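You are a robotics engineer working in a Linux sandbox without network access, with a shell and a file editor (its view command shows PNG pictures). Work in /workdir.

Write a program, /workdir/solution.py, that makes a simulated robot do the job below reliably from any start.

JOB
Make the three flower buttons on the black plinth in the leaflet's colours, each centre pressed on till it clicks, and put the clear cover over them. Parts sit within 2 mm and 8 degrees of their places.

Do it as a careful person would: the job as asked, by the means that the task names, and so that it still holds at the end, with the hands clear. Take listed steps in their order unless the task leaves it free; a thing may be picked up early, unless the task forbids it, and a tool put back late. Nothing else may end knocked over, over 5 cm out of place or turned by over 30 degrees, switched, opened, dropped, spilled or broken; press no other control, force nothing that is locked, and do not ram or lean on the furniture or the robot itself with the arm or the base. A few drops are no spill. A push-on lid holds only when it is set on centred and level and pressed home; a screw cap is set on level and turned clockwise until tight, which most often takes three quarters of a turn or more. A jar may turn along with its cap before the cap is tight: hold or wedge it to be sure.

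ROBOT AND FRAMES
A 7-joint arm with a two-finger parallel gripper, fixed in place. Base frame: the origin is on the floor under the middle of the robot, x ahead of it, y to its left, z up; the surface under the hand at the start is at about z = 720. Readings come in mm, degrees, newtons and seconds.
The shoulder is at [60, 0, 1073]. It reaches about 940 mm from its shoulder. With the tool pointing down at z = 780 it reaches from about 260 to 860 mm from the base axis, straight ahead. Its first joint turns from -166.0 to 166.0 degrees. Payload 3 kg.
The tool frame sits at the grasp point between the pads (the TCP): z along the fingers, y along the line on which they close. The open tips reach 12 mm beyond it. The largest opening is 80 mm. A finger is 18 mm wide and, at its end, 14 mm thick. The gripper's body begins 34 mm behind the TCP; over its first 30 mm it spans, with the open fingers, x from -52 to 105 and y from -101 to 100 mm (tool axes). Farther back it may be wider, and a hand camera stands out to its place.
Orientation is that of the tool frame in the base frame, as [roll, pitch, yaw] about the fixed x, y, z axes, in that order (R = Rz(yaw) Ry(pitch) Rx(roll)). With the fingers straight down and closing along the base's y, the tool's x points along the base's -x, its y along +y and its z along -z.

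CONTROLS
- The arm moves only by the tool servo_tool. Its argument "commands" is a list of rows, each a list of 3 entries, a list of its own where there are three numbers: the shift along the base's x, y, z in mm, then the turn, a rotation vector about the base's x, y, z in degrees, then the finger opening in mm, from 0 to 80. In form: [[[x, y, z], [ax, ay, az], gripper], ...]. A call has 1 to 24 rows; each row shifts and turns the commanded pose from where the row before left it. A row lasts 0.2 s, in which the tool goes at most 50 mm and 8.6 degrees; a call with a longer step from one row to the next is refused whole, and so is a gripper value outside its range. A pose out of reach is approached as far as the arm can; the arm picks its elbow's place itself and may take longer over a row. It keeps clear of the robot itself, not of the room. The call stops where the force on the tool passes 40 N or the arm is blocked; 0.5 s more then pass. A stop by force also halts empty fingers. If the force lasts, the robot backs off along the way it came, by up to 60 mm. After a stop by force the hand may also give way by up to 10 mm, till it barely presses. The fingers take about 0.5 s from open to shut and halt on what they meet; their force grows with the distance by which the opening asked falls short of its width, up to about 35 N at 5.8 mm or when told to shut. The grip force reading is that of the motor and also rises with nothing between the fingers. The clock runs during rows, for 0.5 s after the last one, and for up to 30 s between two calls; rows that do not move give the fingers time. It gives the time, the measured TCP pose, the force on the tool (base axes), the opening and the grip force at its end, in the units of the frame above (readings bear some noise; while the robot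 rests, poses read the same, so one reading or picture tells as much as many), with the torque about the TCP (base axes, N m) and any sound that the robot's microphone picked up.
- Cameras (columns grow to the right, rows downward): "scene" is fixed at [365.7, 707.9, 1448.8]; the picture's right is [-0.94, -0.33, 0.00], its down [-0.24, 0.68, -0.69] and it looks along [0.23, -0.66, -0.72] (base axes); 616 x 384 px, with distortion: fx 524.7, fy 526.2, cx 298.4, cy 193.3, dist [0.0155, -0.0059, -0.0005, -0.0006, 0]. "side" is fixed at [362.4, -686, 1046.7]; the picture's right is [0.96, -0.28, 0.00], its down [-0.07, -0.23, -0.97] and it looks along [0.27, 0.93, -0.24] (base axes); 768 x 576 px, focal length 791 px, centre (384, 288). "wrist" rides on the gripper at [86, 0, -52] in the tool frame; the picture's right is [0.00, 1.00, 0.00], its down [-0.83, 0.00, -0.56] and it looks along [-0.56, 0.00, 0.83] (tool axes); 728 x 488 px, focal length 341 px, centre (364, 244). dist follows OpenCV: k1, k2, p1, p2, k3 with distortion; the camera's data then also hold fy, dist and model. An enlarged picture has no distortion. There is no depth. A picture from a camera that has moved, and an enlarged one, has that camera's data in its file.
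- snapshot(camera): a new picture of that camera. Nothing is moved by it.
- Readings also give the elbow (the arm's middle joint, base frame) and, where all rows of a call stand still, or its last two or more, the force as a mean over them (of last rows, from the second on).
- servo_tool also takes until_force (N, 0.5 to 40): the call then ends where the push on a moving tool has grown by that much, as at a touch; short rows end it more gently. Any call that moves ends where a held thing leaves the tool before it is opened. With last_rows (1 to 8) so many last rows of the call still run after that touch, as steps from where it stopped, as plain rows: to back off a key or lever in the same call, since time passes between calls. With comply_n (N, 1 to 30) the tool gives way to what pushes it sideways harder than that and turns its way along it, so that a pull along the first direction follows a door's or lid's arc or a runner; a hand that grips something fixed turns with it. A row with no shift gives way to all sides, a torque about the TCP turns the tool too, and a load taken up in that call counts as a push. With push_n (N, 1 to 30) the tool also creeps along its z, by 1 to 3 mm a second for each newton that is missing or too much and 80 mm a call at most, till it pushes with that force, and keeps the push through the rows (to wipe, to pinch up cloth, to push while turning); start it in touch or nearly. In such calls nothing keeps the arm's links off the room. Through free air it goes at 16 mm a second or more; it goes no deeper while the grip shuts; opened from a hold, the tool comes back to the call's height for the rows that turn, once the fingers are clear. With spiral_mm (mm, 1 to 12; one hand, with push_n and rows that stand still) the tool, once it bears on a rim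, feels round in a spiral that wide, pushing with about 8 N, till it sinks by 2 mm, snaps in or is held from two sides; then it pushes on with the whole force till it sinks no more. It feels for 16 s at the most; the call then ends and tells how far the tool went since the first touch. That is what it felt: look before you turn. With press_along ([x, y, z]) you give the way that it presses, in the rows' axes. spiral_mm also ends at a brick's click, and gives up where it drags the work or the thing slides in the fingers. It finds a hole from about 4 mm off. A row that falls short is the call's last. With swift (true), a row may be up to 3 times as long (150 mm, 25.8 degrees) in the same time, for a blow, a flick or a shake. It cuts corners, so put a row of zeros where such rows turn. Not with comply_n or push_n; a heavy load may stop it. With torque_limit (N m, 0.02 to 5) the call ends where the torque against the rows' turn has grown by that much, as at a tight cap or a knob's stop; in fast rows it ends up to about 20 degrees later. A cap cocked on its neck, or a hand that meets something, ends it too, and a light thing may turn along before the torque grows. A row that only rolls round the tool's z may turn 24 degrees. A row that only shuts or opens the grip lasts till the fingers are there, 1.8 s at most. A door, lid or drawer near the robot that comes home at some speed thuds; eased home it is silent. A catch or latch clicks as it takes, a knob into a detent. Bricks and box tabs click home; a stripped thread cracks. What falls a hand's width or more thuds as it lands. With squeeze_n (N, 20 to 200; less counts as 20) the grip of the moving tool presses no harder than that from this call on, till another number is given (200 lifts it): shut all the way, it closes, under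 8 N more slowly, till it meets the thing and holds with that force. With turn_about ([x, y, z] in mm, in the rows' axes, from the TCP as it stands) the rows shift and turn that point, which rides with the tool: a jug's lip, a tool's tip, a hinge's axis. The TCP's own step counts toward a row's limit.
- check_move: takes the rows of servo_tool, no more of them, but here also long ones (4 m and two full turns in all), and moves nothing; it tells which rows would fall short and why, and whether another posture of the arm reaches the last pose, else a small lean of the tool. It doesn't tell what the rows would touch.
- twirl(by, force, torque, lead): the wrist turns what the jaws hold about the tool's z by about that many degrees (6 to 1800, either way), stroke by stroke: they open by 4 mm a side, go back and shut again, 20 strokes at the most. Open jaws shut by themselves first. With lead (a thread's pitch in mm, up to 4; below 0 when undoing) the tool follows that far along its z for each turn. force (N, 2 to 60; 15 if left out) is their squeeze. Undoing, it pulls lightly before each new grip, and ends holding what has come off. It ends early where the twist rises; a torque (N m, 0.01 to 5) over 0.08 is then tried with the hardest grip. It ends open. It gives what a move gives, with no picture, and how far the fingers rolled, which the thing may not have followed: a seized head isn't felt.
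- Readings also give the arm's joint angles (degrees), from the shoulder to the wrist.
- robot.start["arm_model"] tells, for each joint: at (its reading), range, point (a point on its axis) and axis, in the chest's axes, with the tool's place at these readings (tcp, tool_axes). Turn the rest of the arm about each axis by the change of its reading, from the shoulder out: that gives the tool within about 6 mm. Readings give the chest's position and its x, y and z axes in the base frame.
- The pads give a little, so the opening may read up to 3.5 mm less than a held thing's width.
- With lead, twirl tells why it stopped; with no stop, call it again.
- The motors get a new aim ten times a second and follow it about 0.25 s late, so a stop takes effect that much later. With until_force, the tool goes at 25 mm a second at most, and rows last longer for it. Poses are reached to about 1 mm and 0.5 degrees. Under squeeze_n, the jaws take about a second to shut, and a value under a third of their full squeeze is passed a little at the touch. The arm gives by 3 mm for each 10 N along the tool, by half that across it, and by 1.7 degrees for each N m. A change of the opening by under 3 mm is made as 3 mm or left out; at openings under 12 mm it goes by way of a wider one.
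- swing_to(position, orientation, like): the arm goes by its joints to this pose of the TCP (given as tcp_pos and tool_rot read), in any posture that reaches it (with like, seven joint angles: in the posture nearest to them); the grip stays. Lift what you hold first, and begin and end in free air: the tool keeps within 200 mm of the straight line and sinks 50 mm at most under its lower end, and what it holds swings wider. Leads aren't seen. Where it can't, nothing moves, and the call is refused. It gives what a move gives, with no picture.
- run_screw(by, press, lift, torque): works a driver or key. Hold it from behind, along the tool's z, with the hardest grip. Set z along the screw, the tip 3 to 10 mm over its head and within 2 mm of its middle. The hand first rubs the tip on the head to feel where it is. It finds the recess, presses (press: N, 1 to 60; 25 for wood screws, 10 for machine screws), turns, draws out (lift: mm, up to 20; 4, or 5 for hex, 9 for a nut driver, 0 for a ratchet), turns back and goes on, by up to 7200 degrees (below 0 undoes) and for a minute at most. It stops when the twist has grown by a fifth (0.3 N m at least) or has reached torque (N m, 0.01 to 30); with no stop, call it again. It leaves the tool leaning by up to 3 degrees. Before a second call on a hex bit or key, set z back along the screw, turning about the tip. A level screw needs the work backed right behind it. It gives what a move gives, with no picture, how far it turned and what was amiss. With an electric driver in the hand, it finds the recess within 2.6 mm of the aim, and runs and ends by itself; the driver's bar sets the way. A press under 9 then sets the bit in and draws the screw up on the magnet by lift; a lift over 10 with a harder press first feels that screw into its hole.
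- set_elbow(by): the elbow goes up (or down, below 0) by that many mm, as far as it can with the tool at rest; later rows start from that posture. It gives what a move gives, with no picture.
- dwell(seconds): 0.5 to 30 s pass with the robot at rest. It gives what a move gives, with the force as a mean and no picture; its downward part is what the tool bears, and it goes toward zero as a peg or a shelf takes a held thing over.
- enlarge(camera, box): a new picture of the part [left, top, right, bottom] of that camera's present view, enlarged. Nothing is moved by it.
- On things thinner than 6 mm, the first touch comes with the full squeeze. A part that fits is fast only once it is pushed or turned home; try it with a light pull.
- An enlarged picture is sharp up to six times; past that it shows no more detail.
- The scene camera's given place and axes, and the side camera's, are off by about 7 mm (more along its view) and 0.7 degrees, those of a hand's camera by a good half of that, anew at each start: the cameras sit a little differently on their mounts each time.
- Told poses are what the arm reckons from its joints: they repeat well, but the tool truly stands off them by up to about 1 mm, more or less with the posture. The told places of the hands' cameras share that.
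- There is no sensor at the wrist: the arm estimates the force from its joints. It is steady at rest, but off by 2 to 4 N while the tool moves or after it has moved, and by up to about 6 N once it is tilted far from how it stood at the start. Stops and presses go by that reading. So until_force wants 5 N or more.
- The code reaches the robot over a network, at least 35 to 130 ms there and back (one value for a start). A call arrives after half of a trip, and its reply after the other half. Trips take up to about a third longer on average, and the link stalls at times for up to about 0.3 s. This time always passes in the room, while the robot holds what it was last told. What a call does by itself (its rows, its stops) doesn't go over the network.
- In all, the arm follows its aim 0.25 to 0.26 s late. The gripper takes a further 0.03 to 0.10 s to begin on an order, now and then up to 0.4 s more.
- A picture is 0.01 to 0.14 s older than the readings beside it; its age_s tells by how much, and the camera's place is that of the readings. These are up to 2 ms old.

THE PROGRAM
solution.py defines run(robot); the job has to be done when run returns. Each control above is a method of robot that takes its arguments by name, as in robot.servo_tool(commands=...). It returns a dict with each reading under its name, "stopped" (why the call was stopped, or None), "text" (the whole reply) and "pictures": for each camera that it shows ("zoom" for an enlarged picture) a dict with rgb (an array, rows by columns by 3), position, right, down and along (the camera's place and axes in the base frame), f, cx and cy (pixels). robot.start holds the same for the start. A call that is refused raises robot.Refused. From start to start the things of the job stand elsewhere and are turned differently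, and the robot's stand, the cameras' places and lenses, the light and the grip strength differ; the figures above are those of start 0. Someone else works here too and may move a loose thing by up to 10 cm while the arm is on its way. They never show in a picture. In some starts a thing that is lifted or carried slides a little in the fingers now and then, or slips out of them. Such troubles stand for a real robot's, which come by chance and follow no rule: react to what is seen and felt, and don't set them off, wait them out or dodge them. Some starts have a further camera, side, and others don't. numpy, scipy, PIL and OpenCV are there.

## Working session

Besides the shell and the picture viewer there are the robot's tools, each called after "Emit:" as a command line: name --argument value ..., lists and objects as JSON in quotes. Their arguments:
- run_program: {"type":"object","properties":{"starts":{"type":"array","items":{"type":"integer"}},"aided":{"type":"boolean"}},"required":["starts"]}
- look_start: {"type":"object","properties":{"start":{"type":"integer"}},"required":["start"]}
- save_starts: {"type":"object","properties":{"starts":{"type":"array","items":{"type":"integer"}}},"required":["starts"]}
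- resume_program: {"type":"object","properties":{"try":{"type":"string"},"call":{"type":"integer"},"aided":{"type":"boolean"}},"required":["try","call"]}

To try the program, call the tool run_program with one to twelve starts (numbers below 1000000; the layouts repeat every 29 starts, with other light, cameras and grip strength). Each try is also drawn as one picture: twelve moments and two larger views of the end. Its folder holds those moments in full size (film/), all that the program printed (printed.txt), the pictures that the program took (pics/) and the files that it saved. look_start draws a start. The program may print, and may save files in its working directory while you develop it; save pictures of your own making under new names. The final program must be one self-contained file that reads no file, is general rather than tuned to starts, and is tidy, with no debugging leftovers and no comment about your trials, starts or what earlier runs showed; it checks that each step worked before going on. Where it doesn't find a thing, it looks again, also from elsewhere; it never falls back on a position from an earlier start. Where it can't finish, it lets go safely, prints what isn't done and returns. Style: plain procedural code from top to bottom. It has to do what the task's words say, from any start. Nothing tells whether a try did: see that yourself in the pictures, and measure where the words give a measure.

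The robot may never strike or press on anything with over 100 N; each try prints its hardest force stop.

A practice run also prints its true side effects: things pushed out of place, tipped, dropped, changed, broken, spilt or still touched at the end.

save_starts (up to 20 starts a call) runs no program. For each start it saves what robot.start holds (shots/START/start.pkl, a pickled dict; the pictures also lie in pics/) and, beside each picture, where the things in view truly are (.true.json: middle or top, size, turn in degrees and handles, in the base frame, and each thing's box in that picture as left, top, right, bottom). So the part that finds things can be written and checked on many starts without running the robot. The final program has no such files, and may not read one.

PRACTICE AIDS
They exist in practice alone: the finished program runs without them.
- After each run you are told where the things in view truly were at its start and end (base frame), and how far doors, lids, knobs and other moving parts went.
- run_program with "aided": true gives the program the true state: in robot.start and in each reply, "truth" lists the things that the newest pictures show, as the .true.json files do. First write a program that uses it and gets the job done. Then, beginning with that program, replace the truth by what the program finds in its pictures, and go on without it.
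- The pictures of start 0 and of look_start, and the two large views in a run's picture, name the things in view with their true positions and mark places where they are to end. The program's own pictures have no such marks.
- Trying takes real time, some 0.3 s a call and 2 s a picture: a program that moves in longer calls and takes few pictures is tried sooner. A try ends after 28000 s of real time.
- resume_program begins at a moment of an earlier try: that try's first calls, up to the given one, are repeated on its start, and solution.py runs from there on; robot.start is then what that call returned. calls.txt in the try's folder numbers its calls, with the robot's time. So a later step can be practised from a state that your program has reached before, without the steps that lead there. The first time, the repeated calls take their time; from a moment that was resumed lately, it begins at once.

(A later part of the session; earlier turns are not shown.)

```bash
cd /workdir; ls dev; wc -l dev/p*.py
```

```text
aided.py
backs.pkl
bak36
bak38
bak44
bak56
bak60
bak63
bak68
bak74
bak78
base.py
build.sh
c1.py
cal1.py
cal2.py
cams.py
cols.pkl
crop.py
d1.py
d2.py
d3.py
d4.py
d5.py
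debug.py
ds.py
e.py
e1.py
e2.py
e3.py
ed.py
ev.sh
ev1.py
f1.py
f2.py
f3.py
f4.py
f5.py
f6.py
f7.py
f8.py
feat_back.npy
feat_centre.npy
final_065.py
final_079.py
fuzz.py
g1.py
g10.py
g2.py
g3.py
g4.py
g5.py
g6.py
g7.py
g8.py
g9.py
gather.py
h1.py
i1.py
i2.py
i3.py
i4.py
i5.py
ins.pkl
k1.py
k10.py
k11.py
k12.py
k13.py
k13b.py
k14.py
k15.py
k16.py
k17.py
k18.py
k2.py
k3.py
k4.py
k5.py
k6.py
k7.py
k8.py
k9.py
lf1.py
lf2.py
lg.sh
m.png
m2.png
m3.png
m4.png
maps
meas1.py
meas2.py
mk.sh
mont.png
mont.py
mont2.py
mont_a.png
mounts.pkl
o1.py
off.py
p1_geom.py
p2_vision.py
p3_motion.py
p4_find.py
p5_job.py
probe.py
q1.py
q10.py
q11.py
q12.py
q13.py
q14.py
q15.py
q16.out
q16.py
q17.py
q18.py
q19.py
q2.py
q20.py
q3.py
q4.py
q5.py
q6.py
q7.py
q8.py
q9.py
s1.py
sm.py
st1.py
st2.py
st3.py
summ.py
summ2.py
t.png
t1.py
t2.py
t3.py
t4.py
t5.py
tile.py
u1.py
u2.py
util.py
x.py
x2.py
x_cover.py
x_drop.py
x_flip.py
x_noise.py
xc.py
xl.py
xp.py
xr.py
xs.py
xt.py
xu.py
   167 dev/p1_geom.py
   442 dev/p2_vision.py
   238 dev/p3_motion.py
   401 dev/p4_find.py
   735 dev/p5_job.py
     8 dev/probe.py
  1991 total
```

```bash
cd /workdir; cp dev/final_079.py solution.py; cat dev/p4_find.py
```

```text
# ---------------------------------------------------------------- maps of the table, one pixel to the mm

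MAP = 900

# A back rests upright, tipped, on its side, upside down on the table or upside down with its post in a ring.
STABLE_TILTS = {"back": (0, TIPPED, 90, 131, 142), "centre": (0, 90, 180)}
ANY_TILTS = {"back": (0, 20, 40, 60, 75, 108, 130, 155, 180), "centre": (0, 30, 60, 90, 120, 150, 180), "cover": (8, 16, 26, 36)}


def finger_mask(view):
    """1 where the picture shows the room, 0 on the fingers, on the load and at its border."""
    mask = np.pad(np.ones(np.subtract(view["rgb"].shape[:2], 6), np.float32), 3)
    for low, high in screens(view, True):
        corners = apply(view["tool"], box_points(low - 2.0, high + 2.0, 100.0))
        cv2.fillConvexPoly(mask, cv2.convexHull(project(view, corners).astype(np.int32)), 0.0)
    return mask


def top_view(views, z, kind=None):
    """The views laid on a level plane and averaged: their colours or, for a kind of thing, their edges."""
    points = np.stack(np.meshgrid(np.arange(MAP), np.arange(MAP), [z]), -1)[:, :, 0] + np.r_[state["corner"], 0]
    total, weights = 0.0, 1e-3
    for view in views:
        pixels = project(view, points).astype(np.float32)
        source = tones(view, kind) if kind else view["rgb"].astype(np.float32)
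        flat, mask = (cv2.remap(image, pixels, None, cv2.INTER_LINEAR, borderMode=cv2.BORDER_REPLICATE)
                      for image in (source, finger_mask(view)))
        depth = np.maximum((points - view["pose"][:3, 3]) @ view["pose"][:3, 2], 50.0)
        weight = (mask * view["f"] ** 2 * (view["pose"][2, 3] - z) / depth ** 3).astype(np.float32)[..., None]
        total = total + weight * (edge_field(flat, 1.0, 0.012) if kind else flat)
        weights = weights + weight
    return total / weights


def on_map(image, points):
    return sample(image, np.asarray(points)[..., :2] - state["corner"])


def matched(spectrum, spots, ways):
    """For each shift of an outline (its spots and their directions): how well it agrees with a square field of edges."""
    size = len(spectrum)
    columns, rows = np.round(spots[:, :2]).astype(int).T % size
    template = np.zeros((size, size, 2), np.float32)
    np.add.at(template, (rows, columns), -doubled(ways) / len(spots))
    return fft.irfft2((spectrum * fft.rfft2(template, axes=(0, 1)).conj()).sum(2), (size, size))


def outline_scores(field, edges, yaws):
    """For each place on the map: how well the outline agrees with the edges there at its best yaw, and that yaw."""
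    spectrum = fft.rfft2(field, axes=(0, 1))
    scores, best = np.full((MAP, MAP), -1.0), np.zeros((MAP, MAP))
    for yaw in yaws:
        score = matched(spectrum, apply(turn(z=yaw), edges[:, :3]), apply(turn(z=yaw), edges[:, 3:6]))
        best[score > scores] = yaw
        scores = np.maximum(scores, score)
    return scores, best


def peaks(scores, yaws, z, spacing, count):
    """The poses at the best local maxima that lie before the leaflet and within the arm's reach."""
    rows, columns = np.nonzero(scores == cv2.dilate(scores, np.ones((2 * spacing + 1,) * 2, np.uint8)))
    places = np.c_[np.c_[columns, rows] + state["corner"], np.full(len(rows), z)]
    allowed = (leaflet_gaps(places) > 0.0) & (abs(np.hypot(*places[:, :2].T) - 630.0) < 330.0)
    allowed &= distance_transform_edt(state["colours"].sum(2) > 1.0)[rows, columns] > 20.0
    order = [index for index in np.argsort(-scores[rows, columns]) if allowed[index]][:count]
    return [shift(*places[index]) @ turn(z=yaws[rows[index], columns[index]]) for index in order]


def colours_at(views, points):
    """The colours of these points, as rows, in the views that show most of them; the sharpest views come first."""
    ranked = sorted(views, key=lambda view: -pixels_per_mm(view, np.mean(points, 0)))
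    shown = [(view, points[in_sight(view, points)]) for view in ranked]
    return [sample(view["rgb"], project(view, seen)).astype(float) for view, seen in shown if len(seen) > 0.8 * len(points)]


# ---------------------------------------------------------------- finding the things

def leaflet_plane(points):
    """The leaning plane that holds most of these points: its origin at the foot, x sideways, z out of the paper."""
    options = []
    for yaw in bearing(state["middle"]) - 90.0 + np.arange(-45.0, 45.0, 0.25):
        plane = shift(z=TABLE) @ turn(z=yaw) @ turn(x=90.0 - LEAFLET_LEAN)
        depths = np.sort(apply(inverse(plane), points)[:, 2])
        counts = np.searchsorted(depths, depths + 4.0) - np.arange(len(depths))
        first = np.argmax(counts)
        back = np.median(depths[first:first + counts[first]]) / np.cos(np.radians(LEAFLET_LEAN))
        options.append((counts[first], shift(*-back * direction(yaw + 90.0)) @ plane))
    return max(options, key=lambda option: option[0])


def find_leaflet(views, matches):
    """The leaflet's plane and, along its foot, the distance to the nearest paper; None if too little print is seen."""
    points, misses, sound = triangulate(views, matches, state["mount"])
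    points = points[sound & (abs(misses) < 2.0) & (abs(points[:, 2] - TABLE - 150.0) < 125.0)]
    count, plane = leaflet_plane(points) if len(points) else (0, None)
    if count < 30:
        return None
    local = apply(inverse(plane), points)
    printed = local[abs(local[:, 2]) < 15.0, 0]
    sideways = np.arange(-1000.0, 1001.0)
    grid = apply(plane, np.stack(np.meshgrid(sideways, np.arange(8.0, 100.0, 8.0), [0.0]), -1).reshape(-1, 3))
    votes, seen = 0.0, 0.5
    for view in views:
        pixels, visible = project(view, grid), in_sight(view, grid)
        upward = unit(project(view, grid + plane[:3, 1]) - pixels)
        votes = votes - visible * (sample(edge_field(tones(view, "leaflet"), 1.5, 0.03), pixels) * doubled(upward)).sum(1)
        seen = seen + visible
    upright = (votes / seen).reshape(-1, len(sideways)).mean(0)
    held = (abs(sideways[:, None] - printed) < LEAFLET_HALF).sum(1)
    middle = sideways[np.argmax((np.roll(upright, LEAFLET_HALF) + np.roll(upright, -LEAFLET_HALF)) * (held > 0.9 * held.max()))]
    # Another sheet may stand in the same row, so only a strip without print on each side counts as free.
    beyond = abs(sideways - middle) - LEAFLET_HALF
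    others = np.r_[printed[abs(printed - middle) > LEAFLET_HALF + 60.0], np.inf]
    bare = (beyond > 0.0) & (beyond < 130.0) & (abs(sideways[:, None] - others).min(1) > 30.0)
    return {"pose": plane, "sideways": sideways, "bare": distance_transform_edt(bare)}


def brightness(colours):
    return np.log(np.sum(colours, -1) + 30.0)


def tint(colours):
    """Red against green and green against blue, as shares of the whole and measured from the table's."""
    return -np.diff(colours, axis=-1) / (np.sum(colours, -1, keepdims=True) + 30.0) - state["table tint"]


def band_mean(image, inner, outer):
    radius = np.hypot(*np.mgrid[-outer:outer + 1, -outer:outer + 1])
    band = np.float32((radius >= inner) & (radius <= outer))
    return cv2.filter2D(image, -1, band / band.sum())


def band_spread(image, inner, outer):
    return np.sqrt(np.maximum(band_mean(image ** 2, inner, outer) - band_mean(image, inner, outer) ** 2, 0.0))


def round_about(image, pose, *radii):
    """A map's values on circles about a place."""
    return on_map(image, apply(pose, np.vstack([circle(radius, 0.0, 24)[:, :3] for radius in radii])))


def colourfulness(pose, *radii):
    return np.median(np.linalg.norm(tint(round_about(state["colours"], pose, *radii)), axis=1))


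def roundness(field, radius):
    """For each place on the map, how well a circle near it agrees with the edges."""
    return cv2.dilate(np.float32(outline_scores(field, circle(radius, 0.0, 60), [0.0])[0].clip(0.0)), np.ones((7, 7), np.uint8))


def find_backs(field):
    """Ivory discs, upright or tipped, that are brighter than the table round them: (score, pose), the best first."""
    light, hue = brightness(state["colours"]), np.linalg.norm(tint(state["colours"]) - IVORY, axis=2).astype(np.float32)
    rounds = roundness(field, DISC_RADIUS) + 0.1
    scores = band_mean(light, 4, 10) - band_mean(light, 13, 16) - 4.0 * np.maximum(band_mean(hue, 0, 10) - 0.04, 0.0)
    found = []
    for pose in peaks(scores * (rounds + 0.1), np.zeros_like(scores), TABLE + BACK_FOOT, 9, 40):
        disc, outside = round_about(state["colours"], pose, 7.0, 9.0), round_about(light, pose, 16.0)
        score = min(np.median(brightness(disc)) - np.percentile(outside, 80), 0.3) * on_map(rounds, pose[:3, 3])
        if np.linalg.norm(np.median(tint(disc), 0) - IVORY) < 0.06 and colourfulness(pose, 18.0) < 0.035:
            found.append((float(score), pose))
    return sorted((pair for pair in found if pair[0] > 0.03), key=lambda pair: -pair[0])


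def find_centres(field, backs):
    """Small colourless spots full of reflections on the calm table: (score, pose), the best first."""
    light, hue = brightness(state["colours"]), np.linalg.norm(tint(state["colours"]), axis=2).astype(np.float32)
    for back in backs:
        cv2.circle(light, np.int32(back[:2, 3] - state["corner"]).tolist(), 14, float(np.median(round_about(light, back, 19.0))), -1)
    rounds = roundness(field, CENTRE_PROFILE[0][0] + 0.3)
    gleam = cv2.dilate(light, np.ones((7, 7), np.uint8)) - band_mean(light, 11, 16)
    scores = band_mean(np.minimum(band_spread(light, 0, 8), gleam) - 2.0 * band_mean(hue, 0, 8), 0, 4) * band_mean(rounds, 0, 4)
    found = []
    for pose in peaks(scores, np.zeros_like(scores), TABLE, 7, 80):
        inside, outside = round_about(light, pose, 2.0, 4.0, 6.0), round_about(light, pose, 13.0, 16.0)
        level = np.median(outside)
        score = min(inside.std(), inside.max() - level) - np.percentile(abs(outside - level), 65)
        if colourfulness(pose, 3.0, 6.0) < 0.07 and colourfulness(pose, 14.0) < 0.035:
            found.append((float(score * on_map(rounds, pose[:3, 3])), pose))
    return sorted((pair for pair in found if pair[0] > 0.03), key=lambda pair: -pair[0])


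def colour_of(views, kind, pose, inset=3.0):
    """A ring's colour, by the spots with the least glare that far within its rim. The other parts have none, unlike a wooden peg."""
    spots = circle(3.0, 5.0, 8)[:, :3]
    if kind in PETALS:
        offset, radius = PETALS[kind]
        petals = np.repeat(np.arange(5) * 72.0, 5)
        spots = offset * direction(petals) + (radius - inset) * direction(petals + np.tile(np.linspace(-45, 45, 5), 5)) + [0, 0, 1.0]
    seen = colours_at(views, apply(pose, spots))
    if not seen or kind in ("back", "cover"):
        return None
    if kind == "centre":
        return "wooden" if np.linalg.norm(tint(np.median(np.vstack(seen[:3]), 0))) > 0.09 else None
    hues = tint(np.vstack(seen[:3]))
    hue = np.median(hues[np.argsort(np.linalg.norm(hues, axis=1))[len(hues) // 2:]], 0)
    if np.linalg.norm(hue) < 0.07:
        return "white"
    return min(HUES[kind], key=lambda name: abs(wrapped(bearing(hue) - HUES[kind][name])))


def find_rings(views, field, kind):
    scores, yaws = outline_scores(field, ring_outline(np.array([0, 0, 1000.0]), kind), np.arange(0, 72, 6))
    poses = [fit(views, kind, pose, RESTING, (2.0, 1.5)) for pose in peaks(scores, yaws, TABLE + RING_ON_PEG, 12, 10)]
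    return sorted(((agreement(views, kind, pose), pose) for pose in poses), key=lambda pair: -pair[0])


def label_side(views, pose):
    """Above 0 where the golden label is on the base's -y side, below 0 where it is on the other."""
    golden = []
    for side in (-1, 1):
        spots = apply(pose, line((-30, side * BASE[1], -16.5), (30, side * BASE[1], -16.5), 3.0)[:, :3])
        facing = [view for view in views if side * unit(view["pose"][:3, 3] - spots.mean(0)) @ pose[:3, 1] > 0.2]
        golden.append(max([np.median(tint(colours).sum(1)) - 0.11 for colours in colours_at(facing, spots)], default=0.0))
    return golden[0] - golden[1]


def find_plinths(views, field):
    scores, yaws = outline_scores(field, seats_outline(np.array([0, 0, 1000.0])), np.arange(0, 360, 1.5))
    poses = [fit(views, "plinth", pose, SQUARE, (2.0, 1.5)) for pose in peaks(scores, yaws, TABLE + PLINTH_TOP, 20, 8)]
    return sorted(((agreement(views, "plinth", pose), pose) for pose in poses), key=lambda pair: -pair[0])


def find_covers(field):
    scores, yaws = outline_scores(field, rectangle(COVER[0] - 1.0, COVER[1] - 1.0, 0.0, 1.0), np.arange(0, 180, 1.5))
    poses = peaks(scores, yaws, TABLE + COVER[2], 12, 15)
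    return [(float(on_map(scores.astype(np.float32), pose[:3, 3])), pose) for pose in poses if apart(pose, state["plinth"]) > 50.0]


def ways_to_lie(kind, tilts):
    """The orientations with these tilts that a fallen part is tried in."""
    spins = range(0, 180, 3) if kind == "cover" else range(0, 72, 9) if kind in PETALS else [0]
    step = 90 if kind == "cover" else 12 if len(tilts) == 1 else 24
    leans = [turn(*tilt * direction(way)) for tilt in tilts for way in range(0, 360, step if tilt % 180 else 360)]
    return [turn(z=spin) @ lean for lean in leans for spin in spins]


def scan(views, kind, place, span, heights, tilts):
    """The poses, the best first, in which the part's outline meets edges in all the views, within the span of a place."""
    cell = (span + abs(corners_of(kind)).max() + 4.0) / 128
    steps = (np.arange(256) - 128) * cell
    plane = np.stack(np.meshgrid(steps, steps, [0.0]), -1)[:, :, 0] + place
    steps = steps[abs(steps) <= span]
    volume = np.stack(np.meshgrid(steps + place[0], steps + place[1], heights), -1)

    def flattened(view, points):
        eye = view["pose"][:3, 3]
        return (eye + (points - eye) * (place[2] - eye[2]) / (points[..., 2:] - eye[2]) - place)[..., :2] / cell

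    fields = [edges_of(sample(tones(view, kind), project(view, plane)), kind, 1.2, 1.0 / cell) * in_sight(view, plane)[..., None]
              for view in views]
    spectra = [fft.rfft2(field, axes=(0, 1)) for field in fields]
    spots = [np.float32(flattened(view, volume) + 128) for view in views]
    ways, scores, best = ways_to_lie(kind, tilts), np.full(volume.shape[:3], -1.0, np.float32), np.zeros(volume.shape[:3], int)
    for number, way in enumerate(ways):
        pose, score = shift(*place) @ way, 0.0
        for view, spectrum, spot in zip(views, spectra, spots):
            edges = outline(kind, apply(inverse(pose), view["pose"][:3, 3]))
            here, on = (flattened(view, apply(pose, edges[:, :3] + by * edges[:, 3:6])) for by in (0.0, 0.1))
            score = score + sample(matched(spectrum, here, unit(on - here)), spot)
        best[score > scores] = number
        scores = np.maximum(scores, score)
    top = scores.max(2)
    rows, columns = np.nonzero(top == cv2.dilate(top, np.ones((11, 11), np.uint8)))
    found = [(row, column, np.argmax(scores[row, column])) for row, column in zip(rows, columns)]
    return [shift(*volume[index]) @ ways[best[index]] for index in sorted(found, key=lambda index: -scores[index])]


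def no_room(kind, pose):
    """Whether the cover in this pose would cut into the plinth, or a back or a centre would fill the room of one that is seated."""
    if kind == "cover":
        rim = apply(inverse(state["plinth"]) @ pose, rectangle(*COVER[:2], -COVER[2], 5.0)[:, :3])
        return np.any(np.all(abs(rim[:, :2]) < np.array(BASE) - 5.0, axis=1) & (rim[:, 2] < -STEP[2] - 6.0))
    seated = [proper_pose(*part) for part in state["built"] if part[0] == kind]
    middles = [apply(other, corners_of(kind)).mean(0) for other in [pose] + seated]
    return kind not in PETALS and any(np.linalg.norm(middle - middles[0]) < 11.0 for middle in middles[1:])


def rocked(views, pose):
    """The cover's many parallel edges trap a fit, so try it again leaning and raised in other ways: (agreement, pose)."""
    best, up = (agreement(views, "cover", pose), pose), shift(z=COVER[2] / 2)
    for ranges in ((range(-48, 49, 6), [0], range(-12, 13, 3)), ([0], range(-12, 13, 3), range(-6, 7, 2)),
                   (range(-9, 10, 3), (-2, 0, 2), np.arange(-3.0, 3.1, 1.5))):
        guesses = [shift(z=z) @ best[1] @ inverse(up) @ turn(x=roll, y=pitch) @ up for roll, pitch, z in product(*ranges)]
        guesses = [guess for guess in guesses if guess[2, 2] > 0.6 and apply(guess, corners_of("cover"))[:, 2].min() > TABLE - 5.0]
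        best = max(best, best_fit(views, "cover", guesses or [pose], 5.0, LEANING), key=lambda pair: pair[0])
    return best


def tipped(views, pose):
    """A back's two rims trap a fit, so try it again leaning in other ways: (agreement, pose)."""
    changes = product([0.0], [0.0], (-1.0, 0.0, 1.0), range(-15, 16, 5), range(-15, 16, 5), [0.0])
    return best_fit(views, "back", [nudged(pose, change) for change in changes], 2.0, LEANING)


def fallen_poses(views, kind, colour, place, span, heights, count):
    """How the part may lie there, on a level top or leaning on something: (score, pose, slack), the best first."""
    reaches, found = (2.0, 1.5, 1.0, 0.7) if span > 30.0 else (1.5, 1.0, 0.7, 0.5), []
    for tilts in [[tilt] for tilt in STABLE_TILTS.get(kind, [0])] + [ANY_TILTS.get(kind, (0, 18, 33, 50, 70, 90))]:
        poses = scan(views, kind, place, span, heights, tilts)[:40]
        for pose in [pose for pose in poses if colour_of(views, kind, pose) == colour and not no_room(kind, pose)][:count]:
            stable = len(tilts) == 1
            pose = fit(views, kind, pose, LEVEL if stable else LEANING, reaches)
            over = apply(pose, corners_of(kind))[:, 2].min() - TABLE
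            if stable and over < 2.5:
                pose = fit(views, kind, shift(z=-over) @ pose, RESTING, reaches)
            if (stable or over > -3.0 or kind == "cover") and not no_room(kind, pose):
                found.append((agreement(views, kind, pose) + 0.06 * stable, pose, RESTING if stable else LEANING))
    if kind == "cover" and span < 30.0:
        found += [(*rocked(views, pose), LEANING) for _, pose, _ in found]
    if kind == "back" and span < 30.0:
        found += [(*tipped(views, pose), LEANING) for _, pose, slack in found if slack == LEANING]
    return sorted(found, key=lambda option: -option[0])


# ---------------------------------------------------------------- the survey of the table

# Poses to look from: bearing against the table's middle, distance, height and heading against the bearing.
SWEEPS = (((-22, 470, 990, 0), (0, 470, 990, 0), (24, 470, 990, 0), (20, 690, 960, 0), (0, 690, 960, 0), (-20, 690, 960, 0)),
          ((-28, 500, 960, 20), (-5, 430, 960, -10), (28, 500, 960, -20), (26, 710, 930, -15), (9, 720, 930, 10),
           (-8, 720, 930, -10), (-26, 710, 930, 15)))


def sweep_poses():
    stops = [(bearing(state["middle"]) + turned, *rest) for turned, *rest in SWEEPS[state["sweeps"] % len(SWEEPS)]]
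    return [tool_pose(radius * direction(angle) + [0, 0, z], angle + heading) for angle, radius, z, heading in stops]


def sweep():
    """Pictures of the whole table, each with the tool's reading; every other sweep takes them from elsewhere."""
    views = []
    for pose in sweep_poses():
        while leaflet_gap(pose) < 20.0:
            pose = shift(*-10.0 * direction(bearing(pose[:3, 3]))) @ pose
        travel(pose, 80.0)
        views.append({**hand_view(state["robot"].snapshot(camera="wrist")["pictures"]["wrist"]), "read": state["tool"]})
    state["sweeps"] += 1
    return views


def calibrate():
    """Learn from a sweep, or from two if need be, how the camera sits and where the leaflet stands: the views."""
    views = []
    for _ in SWEEPS:
        views += sweep()
        offsets = [difference(state["camera"], inverse(view["read"]) @ view["told"]) for view in views]
        state["camera"] = nudged(state["camera"], np.mean(offsets, 0))
        matches = matched_rays(views)
        state["mount"], score = solve_mount(views, matches)
        for view in views:
            view.update(tool=view["told"] @ inverse(state["camera"]), pose=view["told"] @ state["mount"])
        state["leaflet"] = find_leaflet(views, matches)
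        if score > 0.6 and state["leaflet"] is not None:
            break
    return views


def map_table(views):
    """Map the table's colours, and how much each place looks like something other than bare table."""
    state["colours"], state["table tint"] = top_view(views, TABLE + 7.0), 0.0
    state["table tint"] = np.median(tint(state["colours"][250:-250, 250:-250]).reshape(-1, 2), 0)
    light = brightness(state["colours"])
    lighter = light - cv2.medianBlur(np.uint8(36.0 * light), 121) / 36.0
    odd = np.maximum(np.linalg.norm(tint(state["colours"]), axis=2) / 0.1, lighter / 0.5)
    state["clutter"] = cv2.GaussianBlur(np.float32(np.clip(1.5 * odd - 0.5, 0.0, 1.0)), (0, 0), 2.5)


def misses_at(kind, pose):
    """How often a thing of this kind was looked for there in vain."""
    return sum(kind == other and apart(pose, place) < 10.0 for other, place in state["misses"])


def likeliest(kind, found):
    """The poses of the finds, best first, without the parts already seated."""
    seated = [proper_pose(*part) for part in state["built"]] if kind != "plinth" else []
    ranked = sorted(found, key=lambda pair: -pair[0] * 0.6 ** misses_at(kind, pair[1]))
    return [pose for _, pose in ranked if all(apart(pose, part) > 22.0 for part in seated)]


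def survey(views=None):
    """Look over the whole table for the plinth and for the parts that are still to be used."""
    views = views or sweep()
    map_table(views)
    plinth_top = TABLE + PLINTH_TOP + SEATED["back"] * bool(state["built"])
    plinths = likeliest("plinth", find_plinths(views, top_view(views, plinth_top, "plinth")))
    if plinths and not (state["plinth checked"] and agreement(views, "seats", state["plinth"]) > 0.5):
        state.update({"plinth": plinths[0], "plinth checked": False})
    wanted = [step[:2] for step in steps_left()[holding():]]
    field = top_view(views, TABLE + RING_ON_PEG, "large")
    found = {("back", None): likeliest("back", find_backs(top_view(views, TABLE + BACK_FOOT, "back")))[:wanted.count(("back", None))],
             ("cover", None): likeliest("cover", find_covers(top_view(views, TABLE + COVER[2], "cover")))}
    found["centre", None] = likeliest("centre", find_centres(top_view(views, TABLE + 5.0, "centre"), found["back", None]))
    for kind in {kind for kind, _ in wanted} & set(PETALS):
        for pose in likeliest(kind, find_rings(views, field, kind)):
            found.setdefault((kind, colour_of(views, kind, pose)), []).append(pose)
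    # The maps only show parts that lie in the usual way, so one that fell is kept in mind till it has been looked for.
    state["things"] = [thing for thing in state["things"] if thing["fallen"] and not misses_at(thing["kind"], thing["pose"])]
    state["things"] += [{"kind": kind, "colour": colour, "pose": found[kind, colour].pop(0), "fallen": False}
                        for kind, colour in wanted if found.get((kind, colour))]
```

```bash
cd /workdir; ls runs/080_start189 | head -40; cat dev/ev1.py; cat dev/ds.py; cat dev/d4.py; cat dev/off.py
```

```text
calls.txt
film
film.png
fit_0021_0_looks_right_back.jpg
fit_0023_1_grasp_back.jpg
fit_0047_2_looks_right_back.jpg
fit_0047_3_looks_right_back.jpg
fit_0047_4_looks_right_back.jpg
fit_0050_5_grasp_back.jpg
fit_0058_6_see_plinth_seats.jpg
fit_0059_7_see_held_back.jpg
fit_0072_8_sits_right_back.jpg
fit_0074_9_looks_right_back.jpg
fit_0076_10_grasp_back.jpg
fit_0083_11_see_plinth_seats.jpg
fit_0084_12_see_held_back.jpg
fit_0094_13_sits_right_back.jpg
fit_0096_14_looks_right_back.jpg
fit_0098_15_grasp_back.jpg
fit_0107_16_see_plinth_seats.jpg
fit_0108_17_see_held_back.jpg
fit_0114_18_sits_right_back.jpg
fit_0116_19_looks_right_large.jpg
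fit_0118_20_grasp_large.jpg
fit_0124_21_see_plinth_seats.jpg
fit_0125_22_see_seat_post.jpg
fit_0126_23_see_held_large.jpg
fit_0131_24_sits_right_large.jpg
fit_0133_25_looks_right_large.jpg
fit_0135_26_grasp_large.jpg
fit_0142_27_see_plinth_seats.jpg
fit_0143_28_see_seat_post.jpg
fit_0144_29_see_held_large.jpg
fit_0150_30_sits_right_large.jpg
fit_0152_31_looks_right_large.jpg
fit_0154_32_grasp_large.jpg
fit_0160_33_see_plinth_seats.jpg
fit_0161_34_see_seat_post.jpg
fit_0162_35_see_held_large.jpg
fit_0170_36_sits_right_large.jpg
# reload a run's views offline
exec(open('/workdir/dev/off.py').read())
def run_views(d):
    L=pickle.load(open(d+'/log.pkl','rb')); files=sorted(glob.glob(d+'/pics/*.png')); files=[f for f in files if 'zoom' in f or 'wrist' in f]
    by={}
    for f in files:
        j=json.load(open(f[:-4]+'.json')); by.setdefault(tuple(np.round(j['position'],1))+(round(j['f']),round(j['cx'])),f)
    for k in ("mount","leaflet","camera","middle","plinth","table tint"):
        if L.get(k) is not None: state[k]=L[k]
    def get(n):
        v=dict(L['views'][n]); f=by[tuple(np.round(v['told'][:3,3],1))+(round(v['f']),round(v['middle'][0]+.5))]
        v['rgb']=cv2.imread(f)[:,:,::-1].copy(); v['file']=f; v['n']=n
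        state['built']=v['built'] if 'built' in v else [(k,s) for k,c,s in STEPS[:v['done']]]
        return v
    return L,get
exec(open('/workdir/dev/off.py').read())
DIRS=sorted([d for d in glob.glob('/workdir/runs/01[1-4]_start*')+glob.glob('/workdir/runs/023_*') if d!='/workdir/runs/012_start6'],key=lambda d:int(d.split('start')[1]))
def num(d): return int(d.split('start')[1])
def dirof(n): return [d for d in DIRS if num(d)==n][0]
def load(d,tags=None):
    l=pickle.load(open(d+'/log.pkl','rb'))
    files=[f for f in sorted(glob.glob(d+'/pics/*.png'),key=lambda f:int(os.path.basename(f).split('_')[0])) if not os.path.basename(f).startswith('000')]
    keys=sorted(l['views']); assert len(keys)==len(files),(d,len(keys),len(files))
    V=[]
    for k,f in zip(keys,files):
        v=dict(l['views'][k]); v['n']=k; v['file']=f; v.setdefault('tag',('cal',))
        if tags and v['tag'][0] not in tags: continue
        v['rgb']=cv2.imread(f)[:,:,::-1].copy(); v['pose']=v['told'].copy(); V.append(v)
    l['V']=V
    l['camera']=NOM@mount_pose(np.mean([errof(inverse(NOM)@inverse(v['tool'])@v['told']) for v in l['views'].values()],0)); state['camera']=l['camera']
    for v in V: v['tool']=v['told']@inverse(l['camera'])
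    T={}
    for tr in [json.load(open(f))['things'] for f in glob.glob('/workdir/shots/%d/pics/*.true.json'%num(d))]+l['truths'][:30]:
        for t in tr:
            if not any(k[0]==t['name'] and np.hypot(k[1]-t['centre'][0],k[2]-t['centre'][1])<5 for k in T): T[(t['name'],*t['centre'][:2])]=t
    l['T']=list(T.values())
    c=json.load(open(d+'/pics/000_scene.json')); p,a=np.array(c['position']),np.array(c['along']); l['aim']=p+a*(720-p[2])/a[2]
    if os.path.exists('/workdir/dev/mounts.pkl'): l['best']=pickle.load(open('/workdir/dev/mounts.pkl','rb')).get(num(d))
    return l
def tagged(l,*t): return [v for v in l['V'] if v['tag'][0] in t]
def setmount(l,e):
    state['mount']=mount_pose(np.array(e))
    for v in l['V']: v['pose']=v['told']@state['mount']
def true(l,word): return [t for t in l['T'] if word in t['name']]
def errof(M): return np.r_[M[:3,3],Rotation.from_matrix(M[:3,:3]).as_rotvec(degrees=True)]
def prep(d):
    l=load(d,('survey',)); setmount(l,l['best']); state['corner']=np.round(l['aim'][:2])-450; state['middle']=l['aim']
    l['M']={k:v.astype(np.float32) for k,v in np.load('/workdir/dev/maps/%d.npz'%num(d)).items()}; state['colours']=l['M']['c727']; state['stacks']=[[],[],[]]; state['table tint']=0; state['table tint']=np.median(tint(state['colours'][250:650,250:650]).reshape(-1,2),0)
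    f='/workdir/dev/maps/lf%d.pkl'%num(d); state['leaflet']=pickle.load(open(f,'rb')) if os.path.exists(f) else None
    return l
exec(open('/workdir/dev/ds.py').read())
ims=[];labs=[]
for d in DIRS:
    l=prep(d); s='%3d'%num(d); B=find_backs(l['M']['e729']); C=find_centres(l['M']['e725'],[p for _,p in B[:3]])
    for kind,f in (('back',B),('centre',C)):
        T=[t for t in l['T'] if t['name']=='button '+kind]; s+=' | '
        for t in T:
            if min(np.hypot(*(P[:2,3]-t['centre'][:2])) for _,P in f)>8: ims.insert(0,cv2.getRectSubPix(state['colours'].astype(np.uint8),(60,60),tuple((t['centre'][:2]-state['corner']).tolist()))); labs.insert(0,'%d MISS'%num(d))
        if kind=='back': s=s[:3]; continue
        for i,(sc,P) in enumerate(f[:5]):
            e=min(np.hypot(*(P[:2,3]-t['centre'][:2])) for t in T)
            s+=('%.2f(%.0f) '%(sc,e) if e<8 else 'F%.2f '%sc)
            if e>=8: ims.append(cv2.getRectSubPix(state['colours'].astype(np.uint8),(60,60),tuple((P[:2,3]-state['corner']).tolist()))); labs.append('%d %s %.2f'%(num(d),kind[0],sc))
    print(s,end='\n' if num(d)%2 else '   ')
sheet(ims[:48],'m.png',16,110,labs)
# offline helpers: load the program's functions and saved pictures
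import sys, json, glob, os, pickle, time, cv2, numpy as np
for _f in sorted(glob.glob('/workdir/dev/p[0-9]_*.py')): exec(compile(open(_f).read(),_f,'exec'))
np.set_printoptions(precision=2,suppress=True,linewidth=170)
NOM=np.eye(4); NOM[:3,:3]=Rotation.from_matrix(np.array([[0,1,0],[-.827,0,-.562],[-.562,0,.827]]).T).as_matrix(); NOM[:3,3]=[86.5,0,-52.5]
state.update(mount=np.eye(4),built=[],load=NO_LOAD,turns={})
def loadv(f,opening=80):
    d=json.load(open(f[:-4]+'.json')); d['rgb']=cv2.imread(f)[:,:,::-1].copy()
    state['tool']=told_pose(d)@inverse(NOM); state['opening']=opening
    v=hand_view(d); v['file']=f; return v
def draw(view,kind,pose,im=None,col=(0,255,0)):
    im=view['rgb'].copy() if im is None else im
    for u in visible_outline(view,kind,pose)[1]: cv2.circle(im,tuple(np.round(u*16).astype(int).tolist()),20,col,-1,cv2.LINE_AA,4)
    return im
def sheet(ims,out,cols=3,w=480,labels=None):
    t=[]
    for i,im in enumerate(ims):
        im=cv2.resize(im,(w,int(w*im.shape[0]/im.shape[1])),interpolation=cv2.INTER_AREA)
        if labels: cv2.putText(im,str(labels[i]),(3,14),0,0.45,(255,255,0),1)
        t.append(im)
    h=max(i.shape[0] for i in t); t=[np.vstack([i,np.zeros((h-i.shape[0],w,3),np.uint8)]) for i in t]
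    while len(t)%cols: t.append(np.zeros_like(t[0]))
    cv2.imwrite(out,np.vstack([np.hstack(t[i:i+cols]) for i in range(0,len(t),cols)])[:,:,::-1])
def show(p): return '%s yaw %.1f tilt %.1f'%(p[:3,3],bearing(p[:3,0]),tilt_of(p))
def on_plinth(kind, seat): return shift(SEATS[seat], 0.0, SEATED[kind]) @ turn(z=36.0 if kind == "small" else 0.0)
```

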